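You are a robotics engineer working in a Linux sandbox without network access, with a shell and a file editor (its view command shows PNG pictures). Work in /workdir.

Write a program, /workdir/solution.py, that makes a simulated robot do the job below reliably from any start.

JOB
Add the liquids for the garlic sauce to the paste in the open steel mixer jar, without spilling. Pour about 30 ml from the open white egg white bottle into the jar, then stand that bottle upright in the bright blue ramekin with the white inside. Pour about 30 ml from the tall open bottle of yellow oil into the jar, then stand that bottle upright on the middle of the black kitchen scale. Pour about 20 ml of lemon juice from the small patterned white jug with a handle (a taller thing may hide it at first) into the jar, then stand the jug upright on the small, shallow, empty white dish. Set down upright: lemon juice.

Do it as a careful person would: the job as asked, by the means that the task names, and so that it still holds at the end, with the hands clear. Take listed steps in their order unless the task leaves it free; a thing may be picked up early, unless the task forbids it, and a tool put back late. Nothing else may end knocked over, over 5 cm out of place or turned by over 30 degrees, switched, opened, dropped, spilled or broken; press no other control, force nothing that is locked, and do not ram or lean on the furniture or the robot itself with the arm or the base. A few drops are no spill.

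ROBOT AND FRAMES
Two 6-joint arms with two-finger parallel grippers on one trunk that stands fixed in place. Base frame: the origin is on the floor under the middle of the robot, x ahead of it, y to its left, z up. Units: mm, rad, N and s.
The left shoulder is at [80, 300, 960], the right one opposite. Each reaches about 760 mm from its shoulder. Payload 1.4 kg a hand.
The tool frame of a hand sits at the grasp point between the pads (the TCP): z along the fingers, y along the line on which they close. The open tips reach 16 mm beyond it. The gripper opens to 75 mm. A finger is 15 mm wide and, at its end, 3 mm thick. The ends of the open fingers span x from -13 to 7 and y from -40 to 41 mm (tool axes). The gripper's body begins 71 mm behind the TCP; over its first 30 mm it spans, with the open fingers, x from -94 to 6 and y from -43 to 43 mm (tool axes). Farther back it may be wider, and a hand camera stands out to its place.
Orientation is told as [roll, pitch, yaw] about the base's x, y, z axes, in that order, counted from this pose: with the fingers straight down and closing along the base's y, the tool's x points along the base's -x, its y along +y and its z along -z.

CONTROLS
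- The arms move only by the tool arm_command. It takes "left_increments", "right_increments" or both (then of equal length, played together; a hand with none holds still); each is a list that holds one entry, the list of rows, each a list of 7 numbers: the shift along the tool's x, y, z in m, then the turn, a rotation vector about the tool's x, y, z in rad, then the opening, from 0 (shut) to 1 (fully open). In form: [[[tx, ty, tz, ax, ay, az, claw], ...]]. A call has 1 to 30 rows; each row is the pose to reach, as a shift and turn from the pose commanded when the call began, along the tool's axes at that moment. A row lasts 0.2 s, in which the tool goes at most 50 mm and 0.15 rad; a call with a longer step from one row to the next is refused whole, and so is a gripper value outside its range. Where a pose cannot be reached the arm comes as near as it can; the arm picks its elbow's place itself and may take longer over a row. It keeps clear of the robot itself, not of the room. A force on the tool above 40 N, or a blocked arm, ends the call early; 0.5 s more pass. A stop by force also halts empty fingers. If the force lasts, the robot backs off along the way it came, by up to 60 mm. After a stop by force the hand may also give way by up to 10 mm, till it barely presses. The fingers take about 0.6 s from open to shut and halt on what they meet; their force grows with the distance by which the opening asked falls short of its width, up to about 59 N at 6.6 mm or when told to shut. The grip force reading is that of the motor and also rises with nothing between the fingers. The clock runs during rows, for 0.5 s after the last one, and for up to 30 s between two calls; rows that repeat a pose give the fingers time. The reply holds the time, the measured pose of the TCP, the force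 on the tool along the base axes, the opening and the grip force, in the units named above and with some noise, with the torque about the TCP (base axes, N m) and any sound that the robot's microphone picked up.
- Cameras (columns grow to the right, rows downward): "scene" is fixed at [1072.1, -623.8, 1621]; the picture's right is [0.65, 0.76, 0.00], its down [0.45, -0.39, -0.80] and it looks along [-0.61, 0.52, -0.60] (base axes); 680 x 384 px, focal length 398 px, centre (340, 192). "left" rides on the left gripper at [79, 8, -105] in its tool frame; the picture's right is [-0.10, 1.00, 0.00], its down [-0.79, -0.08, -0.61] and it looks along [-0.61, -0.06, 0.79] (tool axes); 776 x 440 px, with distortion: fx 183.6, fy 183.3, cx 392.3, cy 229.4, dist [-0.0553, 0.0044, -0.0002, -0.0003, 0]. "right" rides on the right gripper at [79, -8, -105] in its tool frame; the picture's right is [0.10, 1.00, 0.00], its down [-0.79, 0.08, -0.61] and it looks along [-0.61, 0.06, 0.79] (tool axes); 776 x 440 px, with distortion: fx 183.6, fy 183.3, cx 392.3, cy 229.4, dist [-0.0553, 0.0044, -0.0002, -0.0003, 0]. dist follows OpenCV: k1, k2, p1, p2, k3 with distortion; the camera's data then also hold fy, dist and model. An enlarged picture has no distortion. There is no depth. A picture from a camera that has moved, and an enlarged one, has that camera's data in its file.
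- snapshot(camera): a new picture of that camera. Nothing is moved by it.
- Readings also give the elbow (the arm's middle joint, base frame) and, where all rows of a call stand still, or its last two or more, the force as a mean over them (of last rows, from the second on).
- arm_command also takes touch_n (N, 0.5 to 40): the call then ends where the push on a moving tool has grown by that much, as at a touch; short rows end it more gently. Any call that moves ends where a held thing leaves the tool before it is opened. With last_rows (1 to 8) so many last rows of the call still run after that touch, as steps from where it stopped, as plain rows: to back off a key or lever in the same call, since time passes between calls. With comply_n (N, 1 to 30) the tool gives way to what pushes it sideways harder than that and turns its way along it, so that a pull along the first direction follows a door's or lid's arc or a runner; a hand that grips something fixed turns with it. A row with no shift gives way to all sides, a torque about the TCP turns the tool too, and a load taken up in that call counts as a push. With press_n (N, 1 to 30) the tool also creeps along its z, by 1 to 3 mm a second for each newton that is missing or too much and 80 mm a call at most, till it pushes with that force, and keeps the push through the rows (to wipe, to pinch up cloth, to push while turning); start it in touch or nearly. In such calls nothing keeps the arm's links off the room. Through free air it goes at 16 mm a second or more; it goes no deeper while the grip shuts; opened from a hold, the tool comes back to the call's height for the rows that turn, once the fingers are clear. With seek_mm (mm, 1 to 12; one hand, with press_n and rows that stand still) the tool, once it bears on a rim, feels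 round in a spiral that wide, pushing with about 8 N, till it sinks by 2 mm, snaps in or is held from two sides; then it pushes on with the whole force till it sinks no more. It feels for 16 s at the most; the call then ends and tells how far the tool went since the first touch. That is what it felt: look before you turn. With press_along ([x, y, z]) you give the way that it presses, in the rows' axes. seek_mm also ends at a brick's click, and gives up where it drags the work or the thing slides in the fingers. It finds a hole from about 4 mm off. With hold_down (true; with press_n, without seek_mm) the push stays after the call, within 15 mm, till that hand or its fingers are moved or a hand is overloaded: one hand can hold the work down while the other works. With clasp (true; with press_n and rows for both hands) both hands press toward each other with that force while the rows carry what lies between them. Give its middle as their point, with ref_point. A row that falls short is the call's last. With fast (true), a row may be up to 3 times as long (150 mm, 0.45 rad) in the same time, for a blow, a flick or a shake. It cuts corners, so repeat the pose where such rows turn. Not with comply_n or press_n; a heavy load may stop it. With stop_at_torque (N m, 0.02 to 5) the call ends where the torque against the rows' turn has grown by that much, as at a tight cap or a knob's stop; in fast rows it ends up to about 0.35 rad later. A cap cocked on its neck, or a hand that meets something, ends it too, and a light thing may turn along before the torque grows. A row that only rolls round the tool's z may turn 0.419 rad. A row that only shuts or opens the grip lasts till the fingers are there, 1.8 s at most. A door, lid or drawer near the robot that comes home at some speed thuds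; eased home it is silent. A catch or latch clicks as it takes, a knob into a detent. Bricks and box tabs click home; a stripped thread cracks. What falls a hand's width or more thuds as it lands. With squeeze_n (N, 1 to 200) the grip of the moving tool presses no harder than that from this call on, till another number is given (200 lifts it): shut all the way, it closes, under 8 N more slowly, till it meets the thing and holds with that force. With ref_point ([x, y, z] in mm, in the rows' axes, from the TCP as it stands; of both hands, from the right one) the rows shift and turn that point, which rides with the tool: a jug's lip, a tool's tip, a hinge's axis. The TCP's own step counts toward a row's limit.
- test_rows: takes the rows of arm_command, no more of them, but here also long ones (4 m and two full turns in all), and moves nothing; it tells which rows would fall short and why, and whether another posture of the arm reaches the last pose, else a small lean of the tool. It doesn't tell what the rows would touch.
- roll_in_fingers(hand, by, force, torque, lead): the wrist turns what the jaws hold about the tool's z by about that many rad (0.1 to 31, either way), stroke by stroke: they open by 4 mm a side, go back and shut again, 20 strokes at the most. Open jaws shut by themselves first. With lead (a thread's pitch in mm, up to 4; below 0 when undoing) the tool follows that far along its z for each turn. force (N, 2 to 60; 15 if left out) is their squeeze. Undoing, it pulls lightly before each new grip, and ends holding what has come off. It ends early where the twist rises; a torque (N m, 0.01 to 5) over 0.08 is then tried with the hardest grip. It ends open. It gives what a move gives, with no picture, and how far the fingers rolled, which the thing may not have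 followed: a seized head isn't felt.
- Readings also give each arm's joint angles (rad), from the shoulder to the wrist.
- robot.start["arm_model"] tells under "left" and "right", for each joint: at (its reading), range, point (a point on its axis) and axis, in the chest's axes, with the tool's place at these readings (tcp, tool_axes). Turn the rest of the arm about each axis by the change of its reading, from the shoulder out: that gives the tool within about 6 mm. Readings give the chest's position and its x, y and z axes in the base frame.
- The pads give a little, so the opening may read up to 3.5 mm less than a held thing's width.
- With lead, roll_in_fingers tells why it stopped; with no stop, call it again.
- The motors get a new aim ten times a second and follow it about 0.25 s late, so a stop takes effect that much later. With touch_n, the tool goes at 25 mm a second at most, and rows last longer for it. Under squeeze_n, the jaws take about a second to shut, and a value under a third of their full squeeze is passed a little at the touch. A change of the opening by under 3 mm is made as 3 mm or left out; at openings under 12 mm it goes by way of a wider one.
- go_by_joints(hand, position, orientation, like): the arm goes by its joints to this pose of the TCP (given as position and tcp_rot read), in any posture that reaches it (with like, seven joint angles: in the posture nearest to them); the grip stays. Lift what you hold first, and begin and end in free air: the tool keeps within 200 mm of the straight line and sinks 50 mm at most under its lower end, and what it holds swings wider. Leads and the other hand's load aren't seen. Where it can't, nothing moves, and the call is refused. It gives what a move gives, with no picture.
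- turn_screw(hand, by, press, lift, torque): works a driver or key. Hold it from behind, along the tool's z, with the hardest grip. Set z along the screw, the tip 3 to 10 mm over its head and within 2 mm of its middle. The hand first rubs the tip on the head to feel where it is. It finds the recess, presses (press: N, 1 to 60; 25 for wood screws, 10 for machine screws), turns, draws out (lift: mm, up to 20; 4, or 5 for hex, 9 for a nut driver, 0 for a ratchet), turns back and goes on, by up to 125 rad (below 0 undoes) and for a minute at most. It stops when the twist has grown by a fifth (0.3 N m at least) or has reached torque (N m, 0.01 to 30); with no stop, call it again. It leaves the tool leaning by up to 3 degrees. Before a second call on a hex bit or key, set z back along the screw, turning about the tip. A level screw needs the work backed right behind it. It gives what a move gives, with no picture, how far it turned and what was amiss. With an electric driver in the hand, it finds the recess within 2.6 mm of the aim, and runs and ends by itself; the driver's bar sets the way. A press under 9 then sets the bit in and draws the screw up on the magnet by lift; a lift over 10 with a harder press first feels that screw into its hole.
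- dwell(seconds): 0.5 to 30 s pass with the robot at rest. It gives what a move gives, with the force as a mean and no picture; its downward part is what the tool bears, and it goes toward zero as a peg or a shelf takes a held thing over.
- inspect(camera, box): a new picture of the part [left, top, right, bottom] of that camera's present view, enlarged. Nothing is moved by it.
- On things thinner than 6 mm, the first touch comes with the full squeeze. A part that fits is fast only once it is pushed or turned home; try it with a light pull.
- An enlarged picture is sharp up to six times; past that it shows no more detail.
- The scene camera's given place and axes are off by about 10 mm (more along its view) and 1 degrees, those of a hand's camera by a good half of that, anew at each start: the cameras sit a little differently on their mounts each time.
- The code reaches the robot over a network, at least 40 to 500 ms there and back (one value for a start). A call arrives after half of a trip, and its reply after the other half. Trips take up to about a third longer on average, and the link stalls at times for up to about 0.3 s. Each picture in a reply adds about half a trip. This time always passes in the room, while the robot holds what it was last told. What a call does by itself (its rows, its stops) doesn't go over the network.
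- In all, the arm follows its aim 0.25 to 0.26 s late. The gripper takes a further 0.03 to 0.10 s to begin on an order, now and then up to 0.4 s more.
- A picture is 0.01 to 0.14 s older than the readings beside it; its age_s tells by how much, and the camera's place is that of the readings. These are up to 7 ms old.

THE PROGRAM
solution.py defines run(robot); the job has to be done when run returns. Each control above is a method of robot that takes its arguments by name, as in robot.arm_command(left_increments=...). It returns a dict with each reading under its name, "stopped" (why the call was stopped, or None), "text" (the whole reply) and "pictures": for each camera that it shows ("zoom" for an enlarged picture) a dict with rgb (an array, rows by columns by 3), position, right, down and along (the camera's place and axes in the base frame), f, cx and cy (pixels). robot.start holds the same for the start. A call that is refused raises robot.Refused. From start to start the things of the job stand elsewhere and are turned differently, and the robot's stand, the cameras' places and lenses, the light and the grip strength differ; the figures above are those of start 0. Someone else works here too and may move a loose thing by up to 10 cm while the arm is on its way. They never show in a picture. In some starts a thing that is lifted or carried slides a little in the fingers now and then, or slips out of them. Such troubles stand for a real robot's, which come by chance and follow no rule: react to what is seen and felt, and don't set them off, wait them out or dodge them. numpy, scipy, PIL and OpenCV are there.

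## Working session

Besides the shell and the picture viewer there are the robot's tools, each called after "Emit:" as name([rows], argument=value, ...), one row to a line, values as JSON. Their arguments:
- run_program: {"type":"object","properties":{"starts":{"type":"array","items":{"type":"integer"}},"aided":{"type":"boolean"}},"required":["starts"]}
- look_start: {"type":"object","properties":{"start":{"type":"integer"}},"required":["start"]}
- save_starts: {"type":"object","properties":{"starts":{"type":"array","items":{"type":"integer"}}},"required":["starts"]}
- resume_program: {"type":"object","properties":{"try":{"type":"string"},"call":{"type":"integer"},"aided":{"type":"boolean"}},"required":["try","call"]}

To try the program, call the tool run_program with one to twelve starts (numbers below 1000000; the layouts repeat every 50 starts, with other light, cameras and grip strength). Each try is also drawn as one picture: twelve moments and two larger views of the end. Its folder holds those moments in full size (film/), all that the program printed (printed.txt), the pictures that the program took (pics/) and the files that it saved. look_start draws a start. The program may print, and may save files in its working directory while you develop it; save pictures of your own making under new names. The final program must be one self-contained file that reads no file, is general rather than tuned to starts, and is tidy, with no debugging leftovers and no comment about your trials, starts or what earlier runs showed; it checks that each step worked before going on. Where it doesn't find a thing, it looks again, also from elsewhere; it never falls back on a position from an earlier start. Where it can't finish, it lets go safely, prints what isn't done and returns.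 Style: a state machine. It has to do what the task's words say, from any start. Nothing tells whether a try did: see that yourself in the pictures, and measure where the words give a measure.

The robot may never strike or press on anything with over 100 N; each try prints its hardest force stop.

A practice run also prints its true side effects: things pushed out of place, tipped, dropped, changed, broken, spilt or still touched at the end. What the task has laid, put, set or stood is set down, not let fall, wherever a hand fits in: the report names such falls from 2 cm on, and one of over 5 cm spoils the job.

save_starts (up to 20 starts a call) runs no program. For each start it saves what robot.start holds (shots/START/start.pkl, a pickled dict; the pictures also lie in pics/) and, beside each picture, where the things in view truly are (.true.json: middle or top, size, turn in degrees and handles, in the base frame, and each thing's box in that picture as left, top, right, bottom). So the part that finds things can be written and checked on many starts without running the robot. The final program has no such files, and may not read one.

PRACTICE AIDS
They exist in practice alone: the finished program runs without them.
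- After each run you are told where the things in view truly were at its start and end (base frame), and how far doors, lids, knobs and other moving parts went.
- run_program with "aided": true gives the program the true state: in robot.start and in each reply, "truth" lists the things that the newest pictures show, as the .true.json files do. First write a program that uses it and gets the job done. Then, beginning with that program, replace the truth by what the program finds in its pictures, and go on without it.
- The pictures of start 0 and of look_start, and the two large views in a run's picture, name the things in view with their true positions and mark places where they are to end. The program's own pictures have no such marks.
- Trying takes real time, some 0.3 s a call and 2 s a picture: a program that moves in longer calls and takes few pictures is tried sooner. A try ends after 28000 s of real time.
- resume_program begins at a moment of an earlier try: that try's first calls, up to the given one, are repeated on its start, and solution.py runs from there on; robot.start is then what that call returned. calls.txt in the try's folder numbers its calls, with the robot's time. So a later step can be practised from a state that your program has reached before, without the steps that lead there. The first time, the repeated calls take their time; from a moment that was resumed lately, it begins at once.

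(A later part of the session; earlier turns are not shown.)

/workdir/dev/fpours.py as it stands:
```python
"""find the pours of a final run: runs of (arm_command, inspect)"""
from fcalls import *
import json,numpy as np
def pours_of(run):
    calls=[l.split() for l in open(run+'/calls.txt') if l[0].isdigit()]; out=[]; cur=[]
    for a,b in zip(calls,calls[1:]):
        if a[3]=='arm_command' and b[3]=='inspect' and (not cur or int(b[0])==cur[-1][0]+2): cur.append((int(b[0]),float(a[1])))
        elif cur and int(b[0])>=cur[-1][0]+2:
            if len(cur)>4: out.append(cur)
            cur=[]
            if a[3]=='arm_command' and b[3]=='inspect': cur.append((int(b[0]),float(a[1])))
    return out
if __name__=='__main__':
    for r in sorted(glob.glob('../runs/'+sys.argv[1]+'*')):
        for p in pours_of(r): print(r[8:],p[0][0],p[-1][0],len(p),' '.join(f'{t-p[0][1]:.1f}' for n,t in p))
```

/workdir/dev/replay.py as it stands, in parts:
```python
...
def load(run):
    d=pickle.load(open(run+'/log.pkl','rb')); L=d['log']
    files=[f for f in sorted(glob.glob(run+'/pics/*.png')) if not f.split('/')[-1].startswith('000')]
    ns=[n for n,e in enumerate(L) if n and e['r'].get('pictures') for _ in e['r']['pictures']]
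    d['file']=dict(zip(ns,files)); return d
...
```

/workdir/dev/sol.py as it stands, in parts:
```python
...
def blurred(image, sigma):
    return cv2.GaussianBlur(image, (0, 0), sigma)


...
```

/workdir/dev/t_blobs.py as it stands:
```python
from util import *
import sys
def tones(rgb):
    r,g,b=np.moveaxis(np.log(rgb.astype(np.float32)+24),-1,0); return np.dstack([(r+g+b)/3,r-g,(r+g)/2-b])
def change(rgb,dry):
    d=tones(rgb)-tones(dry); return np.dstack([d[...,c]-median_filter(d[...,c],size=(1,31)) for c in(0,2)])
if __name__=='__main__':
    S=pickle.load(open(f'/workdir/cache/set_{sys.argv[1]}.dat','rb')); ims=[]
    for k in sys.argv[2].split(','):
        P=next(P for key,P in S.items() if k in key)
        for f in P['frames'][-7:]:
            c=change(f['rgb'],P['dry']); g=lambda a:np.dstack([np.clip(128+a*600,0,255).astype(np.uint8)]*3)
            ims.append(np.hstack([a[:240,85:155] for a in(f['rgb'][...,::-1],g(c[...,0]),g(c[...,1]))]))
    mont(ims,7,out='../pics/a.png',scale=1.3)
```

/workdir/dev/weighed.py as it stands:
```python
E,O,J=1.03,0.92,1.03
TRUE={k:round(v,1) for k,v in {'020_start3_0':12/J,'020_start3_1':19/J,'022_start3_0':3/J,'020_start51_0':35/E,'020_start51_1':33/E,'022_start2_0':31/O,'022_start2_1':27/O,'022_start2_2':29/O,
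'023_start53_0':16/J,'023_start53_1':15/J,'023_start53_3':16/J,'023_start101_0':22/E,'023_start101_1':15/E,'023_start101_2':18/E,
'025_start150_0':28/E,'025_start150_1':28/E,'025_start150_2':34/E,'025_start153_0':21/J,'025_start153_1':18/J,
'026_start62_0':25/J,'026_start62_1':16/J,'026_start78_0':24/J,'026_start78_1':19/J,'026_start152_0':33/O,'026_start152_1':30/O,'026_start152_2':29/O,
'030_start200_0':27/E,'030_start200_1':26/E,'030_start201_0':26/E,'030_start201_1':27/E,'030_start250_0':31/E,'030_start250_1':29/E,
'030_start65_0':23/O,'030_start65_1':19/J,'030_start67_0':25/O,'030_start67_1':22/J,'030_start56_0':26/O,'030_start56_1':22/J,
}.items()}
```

View /workdir/pics/a.png

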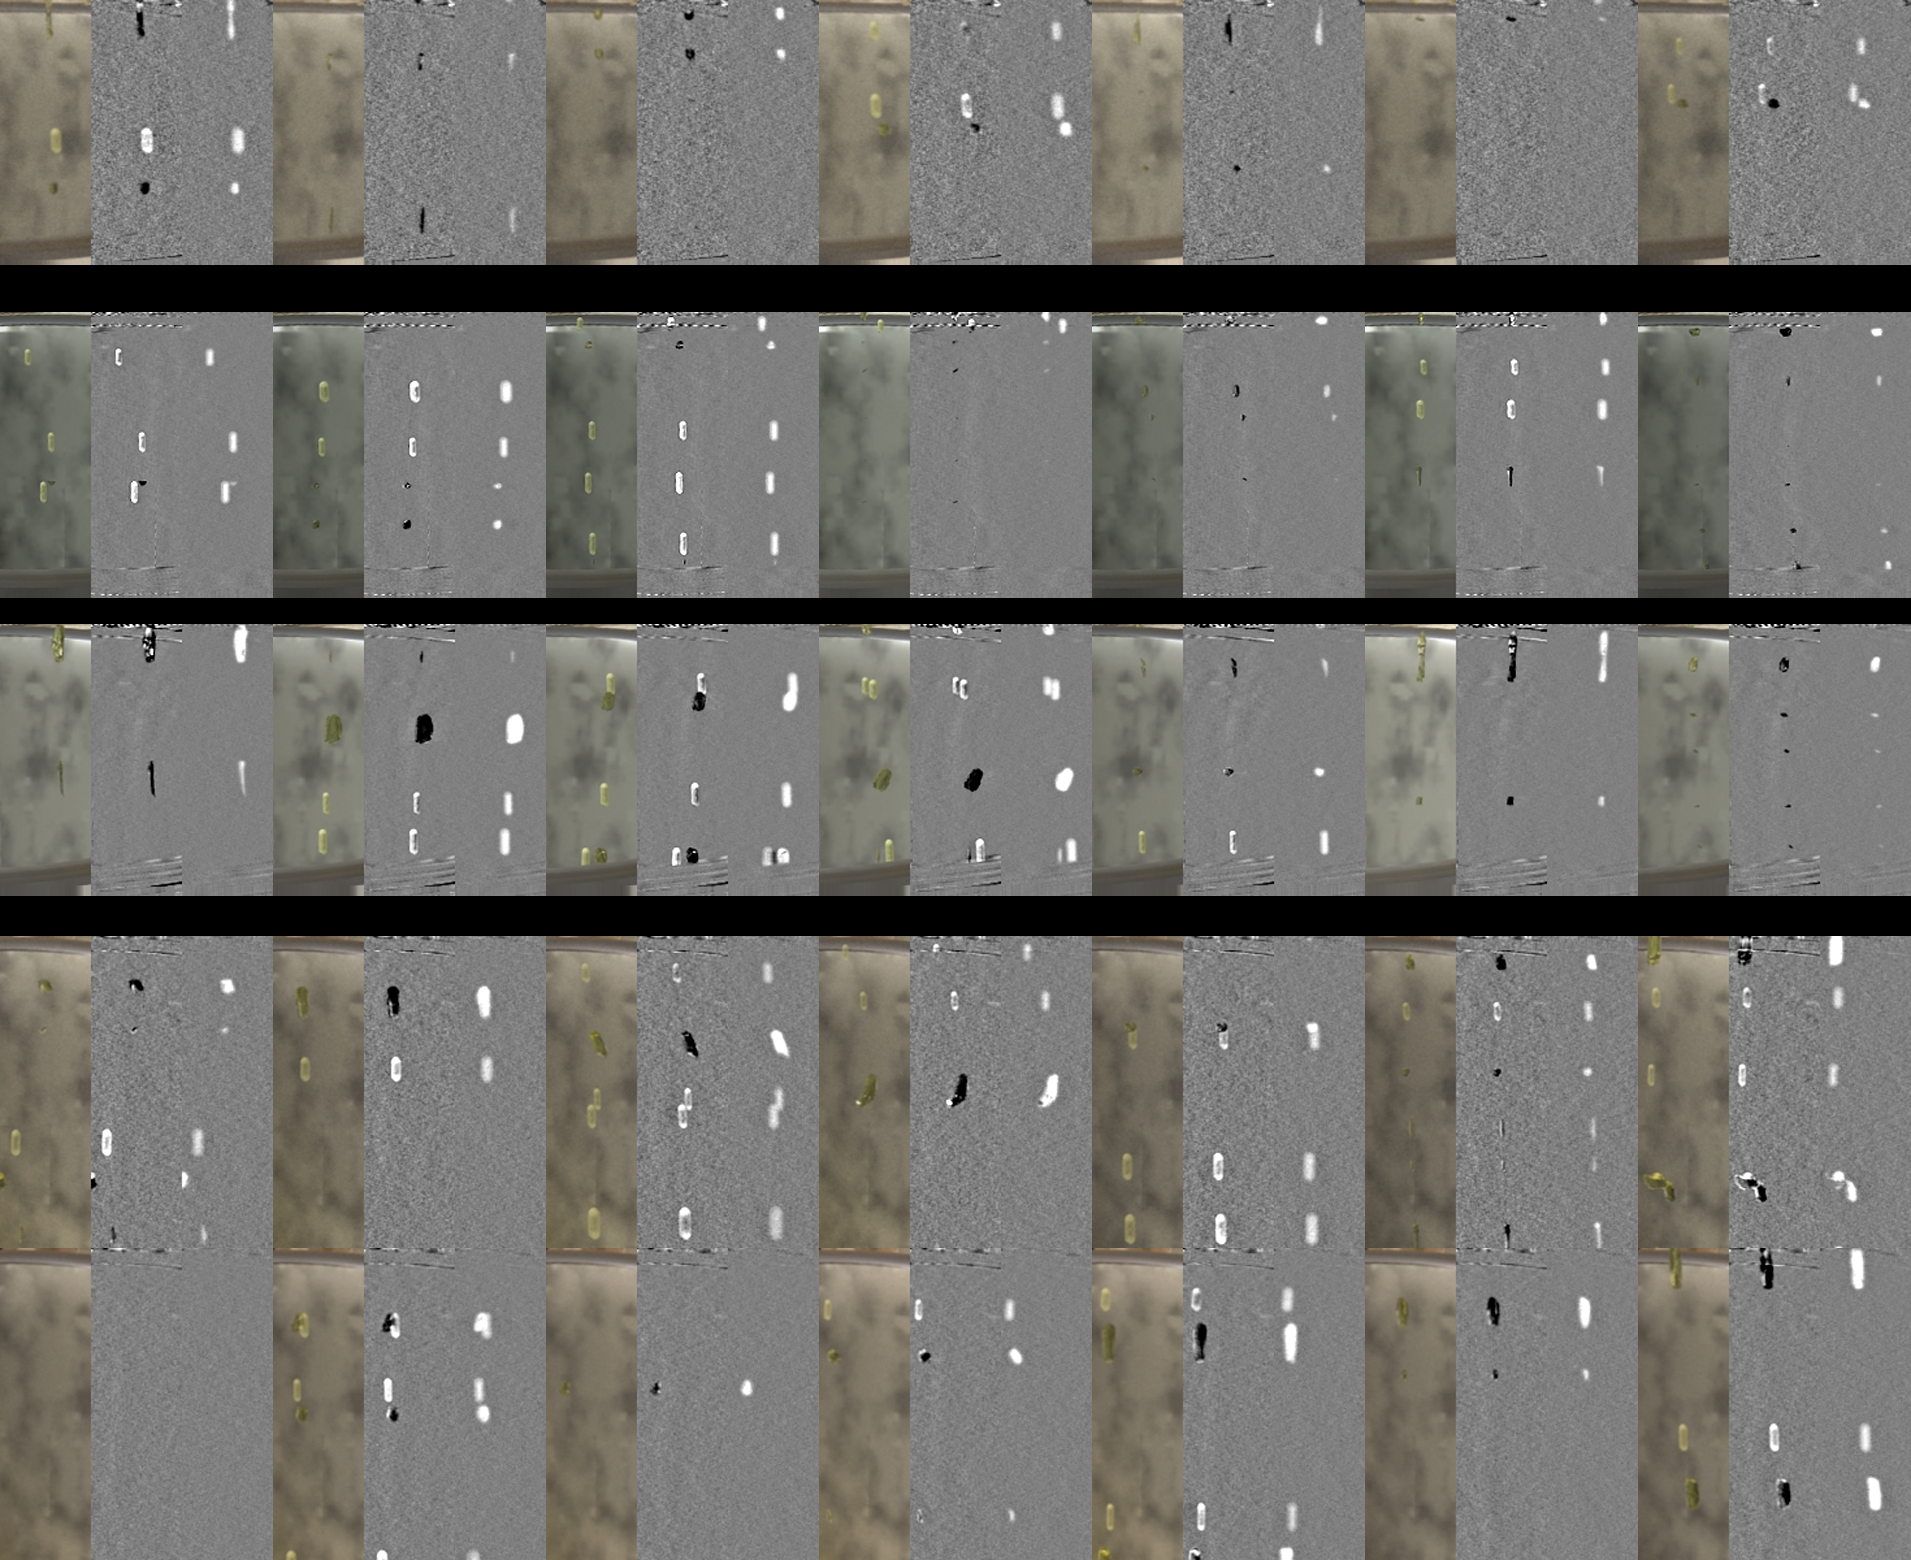

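```bash
cd /workdir/dev; cat > t_count.py <<'E'
from t_blobs import *
from scipy.optimize import nnls
import itertools
S=pickle.load(open('/workdir/cache/set_oil.dat','rb'))
def blobs(f,P):
    c=change(f['rgb'],P['dry']); clear=f['clear']; L,Yl=(blurred(c[...,i],0.7) for i in(0,1))
    sl,sy=(1.5*np.median(np.abs(a[clear])) for a in(L,Yl))
    peak=cv2.dilate(Yl,np.ones((9,9),np.uint8))
    clue=(Yl-0.5*np.minimum(L,0)>max(0.07,7*sy+2*sl))&(Yl>3*sy)
    wet=(Yl>0.45*peak)&(cv2.dilate(clue.astype(np.uint8),np.ones((5,5),np.uint8))>0)&clear
    dark=wet&(L<-0.06); bright=wet&~dark
    bright=cv2.morphologyEx(bright.astype(np.uint8),cv2.MORPH_OPEN,np.ones((7,3),np.uint8))>0
    dark=wet&~(cv2.dilate(bright.astype(np.uint8),np.ones((3,3),np.uint8))>0)
    out=[]
    for kind,m in(0,bright),(1,dark):
        n,lab,st,cen=cv2.connectedComponentsWithStats(m.astype(np.uint8))
        for i in range(1,n):
            if kind==0 or (clue&(lab==i)).any() and (L[lab==i].min()<-0.06): out.append((kind,st[i,4]*.09,st[i,2]*.3,st[i,3]*.3,P['top']+.3*cen[i,1],cen[i,0]))
    return np.array(out).reshape(-1,6),bright,dark
if __name__=='__main__':
    R={}
    for k,P in S.items():
        R[k]=[(blobs(f,P)[0],f['clear'][:,100:140].all(1).sum()*.3,f['t'],f['tilt']) for f in P['frames']]
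    pickle.dump(R,open('/tmp/blobs.pkl','wb'))
    for k,F in R.items(): print(k[:14],S[k]['true'],round(F[-1][1]),' '.join('.' if not len(b) else f"{(b[:,0]==0).sum()}c{(b[:,0]==1).sum()}d{b[b[:,0]==1,1].sum():.0f}" for b,*_ in F))
    B=np.vstack([b for F in R.values() for b,*_ in F]); c=B[B[:,0]==0]; d=B[B[:,0]==1]
    print('caps w',np.histogram(c[:,1]/c[:,3],np.arange(.8,4,.2))[0],'len',np.percentile(c[:,3],[10,50,90])); print('dark area',np.histogram(d[:,1],[0,.5,1,2,3,4,6,8,12,16,24,50])[0])
    print('by height caps',np.histogram(c[:,4],np.arange(40,111,10))[0],'dark',np.histogram(d[:,4],np.arange(40,111,10))[0],np.histogram(d[:,4],np.arange(40,111,10),weights=d[:,1])[0])
E
python3 t_count.py
```

```text
022_start2_0 33.7 62 . . . . . . . . . . . . . 4c1d9 1c2d18 4c2d13 0c4d16 3c5d28 1c2d12 0c4d9 0c3d3 0c4d11 0c3d34 1c2d7 1c3d22 0c5d11 2c4d6 2c1d5 2c2d4 0c3d11 1c1d4 1c1d6 4c1d12
022_start2_1 29.3 61 . . . . . . . . . . . . . . . . 2c2d9 2c2d9 1c1d3 2c0d0 1c1d3 0c2d7 0c1d14 3c1d29 2c1d27 1c2d32 1c2d21 0c3d24 2c1d3 2c2d10 3c2d8 1c1d3 1c1d8 2c1d2 3c0d0 1c0d0 1c1d3 2c2d2 2c3d9 2c1d3
022_start2_2 31.5 60 . . . . . . . . . . . . . . . . . . . . 1c1d6 . 0c1d0 2c1d2 2c1d9 0c1d7 0c4d5 1c1d3 2c2d7 1c4d34 2c2d9 0c3d16 1c3d14 2c5d26 3c1d15 0c2d15 2c2d19 1c3d10 1c3d8 2c3d6 5c2d13 1c4d18 4c2d4 1c1d8
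026_start152_0 35.9 62 . . . . . . 2c2d14 0c1d5 1c1d6 2c1d20 0c2d14 3c2d18
026_start152_1 32.6 61 . . . . . . . . 0c3d30 1c1d6 0c2d8 2c3d25 0c2d26 4c1d9 1c4d9
026_start152_2 31.5 61 . . . . . . . . . . 2c3d49 2c1d17 2c2d15 0c2d5 0c4d13
030_start65_0 25.0 62 . . . . . . . . . . . . . . 2c0d0 0c1d4 0c1d7 . 3c2d7 1c1d7 . 1c1d10 0c1d8 0c2d21 2c1d16 1c4d14 1c1d16 3c1d12 1c1d16 3c1d4 1c4d12 2c4d13
030_start67_0 27.2 63 . . . . . . . . . 1c3d10 0c2d4 2c0d0 1c2d4 3c0d0 1c1d5 2c1d7 2c2d13 5c1d2 4c0d0 1c1d8 1c3d13 3c1d4 2c4d16
030_start56_0 28.3 61 . . . . . . . . . . . 1c1d4 2c1d12 1c4d8 1c2d5 0c1d1 0c1d3 3c2d11 4c1d6 1c2d13 4c1d1 1c3d12 2c1d8 2c1d9 0c2d14 1c2d3 3c0d0 0c1d1
031_start30_1 29.3 43 . 0c1d0 . . . . . . . . . . . 2c1d10 2c2d14 3c2d17 1c3d16 0c2d5 3c0d0 0c2d13 0c3d7 1c1d3 2c2d8 1c3d11 2c1d3 0c2d2 1c2d8 0c2d4 0c1d3 1c2d13 0c2d9 0c1d0 2c1d4
031_start31_1 17.4 65 . . . . . . . . . . . . . . 1c1d1 1c0d0 3c0d0 3c1d1 1c1d9 0c2d13 2c2d4 1c1d1 2c2d3 1c2d4 0c1d3 0c1d1 1c2d20 3c1d5
031_start32_1 19.6 48 . . . . . . . 2c0d0 1c1d1 1c1d8 1c0d0 1c1d5 2c3d11 2c3d13 5c4d14 3c1d5 2c1d1 3c1d1 2c2d4 2c1d2 0c3d2 0c3d5 2c1d4 0c4d5
031_start33_1 37.0 43 . . . . . . . . 1c2d10 1c2d28 0c2d31 1c2d28 0c2d12 0c1d15 1c3d10 3c2d7 0c2d5 0c2d2 0c2d7 . 1c1d4 2c2d11 0c2d14 1c2d23 2c1d9 1c1d15 0c2d6 0c2d13 0c4d7
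caps w [ 21  16  26 101  57  26  14  12   3   2   0   0   0   0   0] len [3.21 4.8  6.3 ]
dark area [12 39 61 54 34 60 39 39 13 13  6]
by height caps [34 48 42 35 52 46 20] dark [97 71 55 60 38 26 19] [439.56 408.33 359.55 308.25 182.16 166.5   60.21]
```

```bash
cd /workdir; ls; ls dev | head -100; wc -l src/*
```

```text
__pycache__
cache
dev
final_v1.py
pics
runs
shots
solution.py
src
src_ctx11
src_ctx5
src_ctx8
src_ctx9
start0
__pycache__
build.py
cal.pkl
cal2.pkl
cal3.pkl
calls.py
data.py
ed.py
expt.py
fcalls.py
final.py
fpours.py
harness.py
heft.py
kin.py
manh.pkl
mont.py
replay.py
rig.py
run014.py
script.py
shifty.py
sol.py
t_blobs.py
t_cal.py
t_cal2.py
t_cal3.py
t_cal4.py
t_cal5.py
t_cmd.py
t_col.py
t_count.py
t_dose.py
t_end.py
t_feat.py
t_fing.py
t_fing2.py
t_fit.py
t_fitdose.py
t_fitdose2.py
t_fitdose3.py
t_gauge.py
t_gauge0.py
t_grip.py
t_heft.py
t_held.py
t_lift.py
t_log.py
t_loop.py
t_manh.py
t_map.py
t_moved.py
t_oilgrip.py
t_oilset.py
t_plan.py
t_pour.py
t_prof.py
t_prof2.py
t_push.py
t_rect.py
t_res.py
t_route.py
t_rows.py
t_sag.py
t_search.py
t_show.py
t_sides.py
t_slide.py
t_slips.py
t_survey.py
t_tilt.py
t_v.py
t_views.py
t_watch.py
t_z.py
util.py
views.py
weigh.py
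weighed.py
   166 src/10_geometry.py
   140 src/20_shapes.py
    35 src/25_robot_shape.py
   240 src/30_vision.py
    92 src/35_search.py
   193 src/40_world.py
   179 src/50_rig.py
   304 src/60_plan.py
   173 src/70_pour.py
   485 src/80_job.py
  2007 total
```

```bash
cd /workdir; cat src/70_pour*; cat dev/t_oilset.py dev/t_blobs.py dev/t_count.py
```

```text
# ---------------------------------------------------------------- measuring the dose

PITCH = 0.3     # mm for each pixel of the gauge


def thin(image):
    """What is narrow in a picture: steps and broad shades are taken out."""
    return image - median_filter(image, size=(1, 27))


class Gauge:
    """Measures the stream in enlarged pictures of the jar's mouth, against a picture taken before it ran."""

    def __init__(self, view, jar, lip, smear):
        self.view, self.lip, self.smear, self.side = view, lip, smear / PITCH, unit(np.cross(lip - view.eye, Z))
        rim = jar[:3, 3] + Z * SHAPES['jar'].height
        mouth, edge = (self.on_plane(rim + circle(radius, 0)) for radius in (62, 82))
        falls = np.arange(edge[:, 1].min(), edge[:, 1].max(), PITCH)
        self.corner = np.array([-120 * PITCH, falls[0]])
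        self.cells = np.dstack(np.meshgrid(np.arange(240.0), np.arange(len(falls))))
        points = lip + (self.corner[0] + PITCH * self.cells[..., :1]) * self.side - falls[:, None, None] * Z
        self.pixels = view.pixels(points).astype(np.float32)
        self.free = ((self.pixels > 12) & (self.pixels < view.size - 13)).all(-1)
        self.mouth = self.covered([mouth], 0) & (np.abs(self.cells[..., 0] - 120) < 80)
        self.drift, self.sharp = np.zeros(2), 0.0
        self.dry = remap(view.tones[..., 0], self.pixels)
        self.thin = thin(self.dry)

    def on_plane(self, points):
        """Where points show on the upright plane through the lip, as (to the side, down)."""
        normal, rays = np.cross(self.side, Z), points - self.view.eye
        met = self.view.eye - self.lip + rays * ((self.lip - self.view.eye) @ normal / (rays @ normal))[:, None]
        return np.c_[met @ self.side, -met[:, 2]]

    def covered(self, outlines, margin):
        mask = np.zeros(self.cells.shape[:2], np.uint8)
        for outline in outlines:
            hull = cv2.convexHull(np.clip((outline - self.corner) / PITCH, -5000, 5000).astype(np.int32))
            cv2.fillConvexPoly(mask, hull, 1)
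            cv2.polylines(mask, [hull], True, 1, 1 + int(2 * margin / PITCH))
        return mask > 0

    def aligned(self, view):
        """A picture laid over the dry one, as the watching hand creeps."""
        def detail(image):
            return blurred(image, 2) - cv2.blur(image, (41, 41))

        dry = detail(self.dry)
        around = cv2.copyMakeBorder(detail(remap(view.tones[..., 0], self.pixels)), *[40] * 4, cv2.BORDER_CONSTANT)
        likeness = cv2.matchTemplate(around, dry * self.free, cv2.TM_CCORR)
        self.drift = np.array(cv2.minMaxLoc(likeness)[3]) - 40.0
        slopes = np.dstack(np.gradient(dry)[::-1])[self.free]
        for _ in range(5):
            latest = remap(view.tones[..., 0], remap(self.pixels, self.cells + self.drift))
            error = (detail(latest) - dry)[self.free]
            weighted = slopes.T / (1 + (error / 0.03) ** 2)
            self.drift -= np.linalg.solve(weighted @ slopes + 1e-4 * np.eye(2), weighted @ error)
        if np.median(np.abs(error)) > 0.95 * np.median(np.abs(dry[self.free])):
            raise Failed('the jar no longer looks as it did')
        return latest

    def wet(self, latest, clear):
        """Where liquid falls. It is thin and sharp, unlike the reflections in the steel, and new in each picture."""
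        change = thin(latest) - self.thin
        fine, coarse = (cv2.GaussianBlur(change, (0, 0), sigma, sigmaY=self.smear) for sigma in (0.7, 2.2))
        before, self.sharp = self.sharp, fine - coarse
        clue = np.abs(self.sharp) > max(0.048, 12 * np.median(np.abs(self.sharp[clear])))
        patches = cv2.connectedComponents(cv2.dilate(clue.astype(np.uint8), np.ones((7, 11), np.uint8)))[1]
        renewed, whole = (np.bincount(patches.ravel(), part.ravel() ** 2) for part in (self.sharp - before, self.sharp))
        wet = (np.abs(fine) > 0.35 * cv2.dilate(np.abs(fine), np.ones((5, 15), np.uint8))) & clear & (patches > 0)
        wet = wet & (renewed > 0.35 * whole)[patches]
        return cv2.morphologyEx(wet.astype(np.uint8), cv2.MORPH_CLOSE, np.ones((1, 7), np.uint8))

    def past(self, parts):
        """The cells that these parts leave free, and in how many rows the stream would show there."""
        free = self.free & ~self.covered([self.on_plane(part) for part in parts], 8)
        return free, np.count_nonzero((free & self.mouth)[:, 100:140].all(1))

    def width(self, view, parts):
        """A measure of the stream's width, or None if its way can't be seen. parts: what stands in the view."""
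        self.free, rows = self.past(parts)
        self.rows = rows  # dev
        if rows < 25:
            return None
        wet = self.wet(self.aligned(view), self.free & self.mouth)
        self.shown = None, wet  # dev
        return np.sqrt(wet.sum(1) * PITCH).sum() / (rows + 15)


class Watch:
    """A camera, trained on the jar's mouth. seen_at: where that camera has the jar."""

    def __init__(self, rig, way, wide, seen_at):
        self.rig, self.way, self.wide = rig, way, wide
        self.offset = seen_at[:3, 3] - way.jar.pose[:3, 3]
        self.box = wide.pixels(seen_at[:3, 3] + circle(92, way.jar.shape.height))
        tilt = way.vessel.steepest - 14
        self.gauge = Gauge(rig.enlarged(wide, self.box), seen_at, way.lip_at(way.tool(tilt)) + self.offset, way.vessel.liquid.smear)
        self.rows = self.gauge.past(self.parts(way.tool(tilt)) + self.parts(way.space.arm.tool))[1]

    def parts(self, T):
        """The working hand and its vessel with the tool at T, where this camera has them."""
        arm = self.way.space.arm
        parts = hand_parts(arm.hand, arm.width) + [apply(arm.in_hand, part) for part in arm.held.shape.parts]
        return [apply(T, part) + self.offset for part in parts]

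    def width(self):
        """The stream's width in a new picture, if that shows its way, and the picture's age."""
        view, parts = self.rig.enlarged(self.wide, self.box), self.parts(self.way.space.arm.tool)
        self.last = view, parts  # dev
        return self.gauge.width(view, parts), view.age


def capacity(shape, vessel, tilts):
    """How many ml a vessel keeps at these tilts."""
    z = np.arange(3, shape.height, 0.5)
    radius = shape.radius_at(z) - vessel.wall
    edge = np.clip((vessel.lip[0] - 2.5 - np.outer(1 / np.tan(tilts * DEG), shape.height - z)) / radius, -1, 1)
    return (radius ** 2 * (np.arccos(edge) - edge * np.sqrt(1 - edge ** 2))).sum(1) * 0.5 / 1000


class Dose:
    """Reckons what has run out, weighing guesses at the filling, at how early it drips and at the gauge's scale."""

    def __init__(self, shape, vessel, now, tilt):
        self.liquid, self.time = vessel.liquid, now
        self.tilts = np.arange(100, 30, -0.25)
        self.keeps = self.liquid.bulk * capacity(shape, vessel, self.tilts)
        filling, early, scale = np.ix_(np.linspace(-5, 4, 600), np.linspace(0, 1, 5), np.linspace(-2, 2, 7))
        self.filling, self.early = self.liquid.filling * (1 + 0.2 * filling), self.liquid.early * early
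        self.scale = self.liquid.width * np.exp(0.22 * scale)
        self.poured = self.flow = 0 * filling * early
        self.belief = self.poured - 5 * np.log1p(filling ** 2 / 9) - 0.5 * scale ** 2
        self.history = [(now, tilt)]

    def run_until(self, now):
        times = np.linspace(self.time, now, 2 + int((now - self.time) / 0.1))
        for tilt in np.interp(times[1:] - self.liquid.delay, *np.array(self.history).T):
            over = self.filling - self.poured - np.interp(-tilt, -self.tilts, self.keeps)
            drops = self.liquid.drip * np.clip((over + self.early) / 2, 0, 1) * np.exp(-self.poured / 5.5)
            self.flow = np.maximum(over, 0) / self.liquid.lag + drops
            self.poured = self.poured + self.flow * (times[1] - times[0])
        self.time = now

    def see(self, width):
        """Weigh in a measured width. Drops may be missed, and now and then something else is taken for one."""
        noticed = 0.02 + 0.93 * (1 - np.exp(-self.flow / self.liquid.faint))
        if width < 0.015:
            self.belief = self.belief + np.log(1 - noticed)
        else:
            error = np.log(width / (self.scale * (self.flow + 0.08) ** self.liquid.growth)) / 0.45
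            self.belief = self.belief + np.log(noticed) - 3 * np.log1p(error ** 2 / 5)

    def weights(self):
        weights = np.exp(self.belief - self.belief.max()).sum(2, keepdims=True)
        return weights / weights.sum()

    def mean(self, values):
        return float((self.weights() * values).sum())

    def time_to(self, amount):
        """How long it takes at the present tilt till this much has run out."""
        share = (amount - self.mean(self.poured)) / (self.mean(self.flow) * self.liquid.lag + 0.01)
        return -self.liquid.lag * math.log(max(1 - share, 0.01))

    def tilt_for(self, over):
        """The tilt at which this many ml stand over the lip, if the vessel is as full as it well may be."""
        left = (self.filling - self.poured).ravel()
        order = np.argsort(left)
        most = np.interp(0.985, np.cumsum(self.weights().ravel()[order]), left[order])
        return np.interp(most - over, self.keeps, self.tilts)


"""Rectified stream windows of all weighed pours -> /workdir/cache/set_<name>.dat"""
from t_gauge import *
from weighed import TRUE
import fpours, json
def final_view(f):
    p=json.load(open(f[:-4]+'.json')); p['rgb']=cv2.imread(f)[...,::-1].copy()
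    return View({k:(np.array(x) if isinstance(x,list) else x) for k,x in p.items()},'left',{})
def final_pour(s,k):
    run=f'../runs/031_start{s}'; F=fpours.files_of(run); P=fpours.pours_of(run)[k]
    return final_view(F[P[0][0]-2]),[(final_view(F[n]),t) for n,t in P]
def windows(g,views,parts):
    out=[]
    for v,p in zip(views,parts):
        if p is not None: g.free,rows=g.past(p)
        try: g.aligned(v)
        except Failed: pass
        out.append(dict(rgb=remap(v.rgb,remap(g.pixels,g.cells+g.drift)),clear=g.free&g.mouth))
    return out
if __name__=='__main__':
    name=sys.argv[1]; S={}
    for key,true in TRUE.items():
        r,k=key.rsplit('_',1)
        if not os.path.exists(f'/workdir/cache/{key}.pkl') or pickle.load(open(f'/workdir/cache/{key}.pkl','rb'))['name']!=name: continue
        p=pours('../runs/'+r)[int(k)]; dry=view_of(p['d'],p['g']); g=Gauge(dry,p['g']['jar'],p['g']['lip'],.45); sh=p['shots']
        W=windows(g,(view_of(p['d'],e) for e in sh),[e['parts'] for e in sh])
        for w,e in zip(W,sh): w.update({a:e[a] for a in('tilt','t','began','pause','age','flow')})
        S[key]=dict(true=true,dry=remap(dry.rgb,g.pixels),frames=W,top=g.corner[1],back=p['back'],g={a:p['g'][a] for a in('t','tilt')},camera=p['g'].get('camera'))
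    for s,(x,true) in ({30:(445,29.3),31:(425,17.4),32:(400,19.6),33:(465,37.)} if name=='oil' else {}).items():
        dry,shots=final_pour(s,1); J=standing([*{30:(670,-20),31:(570,-20),32:(670,-20),33:(652,-3)}[s],math.pi]); rim=J[:3,3]+Z*171
        for _ in range(4):
            uv=dry.pixels(rim+circle(92,0)); a,b=(dry.pose[:3,:3]@dry.rays(c) for c in(dry.size/2,(uv.min(0)+uv.max(0))/2)); dry.pose=pose(turn(np.cross(a,b))@dry.pose[:3,:3],dry.eye)
        m=max((fit(dry,SHAPES['jar'],nudged(J,np.r_[0,0,0,r*DEG*unit((rim-dry.eye)*[1,1,0])]),np.r_[10,10,10,3*DEG,3*DEG,.1],25) for r in(-4,0,4)),key=lambda m:m.score); J=m.pose
        U=upright(J); dry.pose=U@inv(J)@dry.pose; J=U; rim=J[:3,3]+Z*171
        ray=dry.pose[:3,:3]@dry.rays(np.array([776.-x,221])); n=unit((rim-dry.eye)*[1,1,0]); P=dry.eye+ray*((rim-dry.eye)@n/(ray@n)); lip=np.r_[P[:2],rim[2]+62]
        g=Gauge(dry,J,lip,.45); W=windows(g,[v for v,t in shots],[None]*len(shots))
        for w,(v,t) in zip(W,shots): w.update(t=t,tilt=0,age=v.age,flow=None)
        S[f'031_start{s}_1']=dict(true=true,dry=remap(dry.rgb,g.pixels),frames=W,top=g.corner[1],back=None); print(s,m.score)
    pickle.dump(S,open(f'/workdir/cache/set_{name}.dat','wb'))
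    for k,P in S.items(): print(k,P['true'],P['dry'].shape,'top',round(P['top']),'rows',[round(P['top']+.3*y) for y in np.flatnonzero(P['frames'][-1]['clear'][:,120])[[0,-1]]],len(P['frames']))
    mont([P['frames'][-3]['rgb'][:,30:210,::-1] for P in S.values()],7,out='../pics/a.png')
from util import *
import sys
def tones(rgb):
    r,g,b=np.moveaxis(np.log(rgb.astype(np.float32)+24),-1,0); return np.dstack([(r+g+b)/3,r-g,(r+g)/2-b])
def change(rgb,dry):
    d=tones(rgb)-tones(dry); return np.dstack([d[...,c]-median_filter(d[...,c],size=(1,31)) for c in(0,2)])
if __name__=='__main__':
    S=pickle.load(open(f'/workdir/cache/set_{sys.argv[1]}.dat','rb')); ims=[]
    for k in sys.argv[2].split(','):
        P=next(P for key,P in S.items() if k in key)
        for f in P['frames'][-7:]:
            c=change(f['rgb'],P['dry']); g=lambda a:np.dstack([np.clip(128+a*600,0,255).astype(np.uint8)]*3)
            ims.append(np.hstack([a[:240,85:155] for a in(f['rgb'][...,::-1],g(c[...,0]),g(c[...,1]))]))
    mont(ims,7,out='../pics/a.png',scale=1.3)
from t_blobs import *
from scipy.optimize import nnls
import itertools
S=pickle.load(open('/workdir/cache/set_oil.dat','rb'))
def blobs(f,P):
    c=change(f['rgb'],P['dry']); clear=f['clear']; L,Yl=(blurred(c[...,i],0.7) for i in(0,1))
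    sl,sy=(1.5*np.median(np.abs(a[clear])) for a in(L,Yl))
    peak=cv2.dilate(Yl,np.ones((9,9),np.uint8))
    clue=(Yl-0.5*np.minimum(L,0)>max(0.07,7*sy+2*sl))&(Yl>3*sy)
    wet=(Yl>0.45*peak)&(cv2.dilate(clue.astype(np.uint8),np.ones((5,5),np.uint8))>0)&clear
    dark=wet&(L<-0.06); bright=wet&~dark
    bright=cv2.morphologyEx(bright.astype(np.uint8),cv2.MORPH_OPEN,np.ones((7,3),np.uint8))>0
    dark=wet&~(cv2.dilate(bright.astype(np.uint8),np.ones((3,3),np.uint8))>0)
    out=[]
    for kind,m in(0,bright),(1,dark):
        n,lab,st,cen=cv2.connectedComponentsWithStats(m.astype(np.uint8))
        for i in range(1,n):
            if kind==0 or (clue&(lab==i)).any() and (L[lab==i].min()<-0.06): out.append((kind,st[i,4]*.09,st[i,2]*.3,st[i,3]*.3,P['top']+.3*cen[i,1],cen[i,0]))
    return np.array(out).reshape(-1,6),bright,dark
if __name__=='__main__':
    R={}
    for k,P in S.items():
        R[k]=[(blobs(f,P)[0],f['clear'][:,100:140].all(1).sum()*.3,f['t'],f['tilt']) for f in P['frames']]
    pickle.dump(R,open('/tmp/blobs.pkl','wb'))
    for k,F in R.items(): print(k[:14],S[k]['true'],round(F[-1][1]),' '.join('.' if not len(b) else f"{(b[:,0]==0).sum()}c{(b[:,0]==1).sum()}d{b[b[:,0]==1,1].sum():.0f}" for b,*_ in F))
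    B=np.vstack([b for F in R.values() for b,*_ in F]); c=B[B[:,0]==0]; d=B[B[:,0]==1]
    print('caps w',np.histogram(c[:,1]/c[:,3],np.arange(.8,4,.2))[0],'len',np.percentile(c[:,3],[10,50,90])); print('dark area',np.histogram(d[:,1],[0,.5,1,2,3,4,6,8,12,16,24,50])[0])
    print('by height caps',np.histogram(c[:,4],np.arange(40,111,10))[0],'dark',np.histogram(d[:,4],np.arange(40,111,10))[0],np.histogram(d[:,4],np.arange(40,111,10),weights=d[:,1])[0])
```

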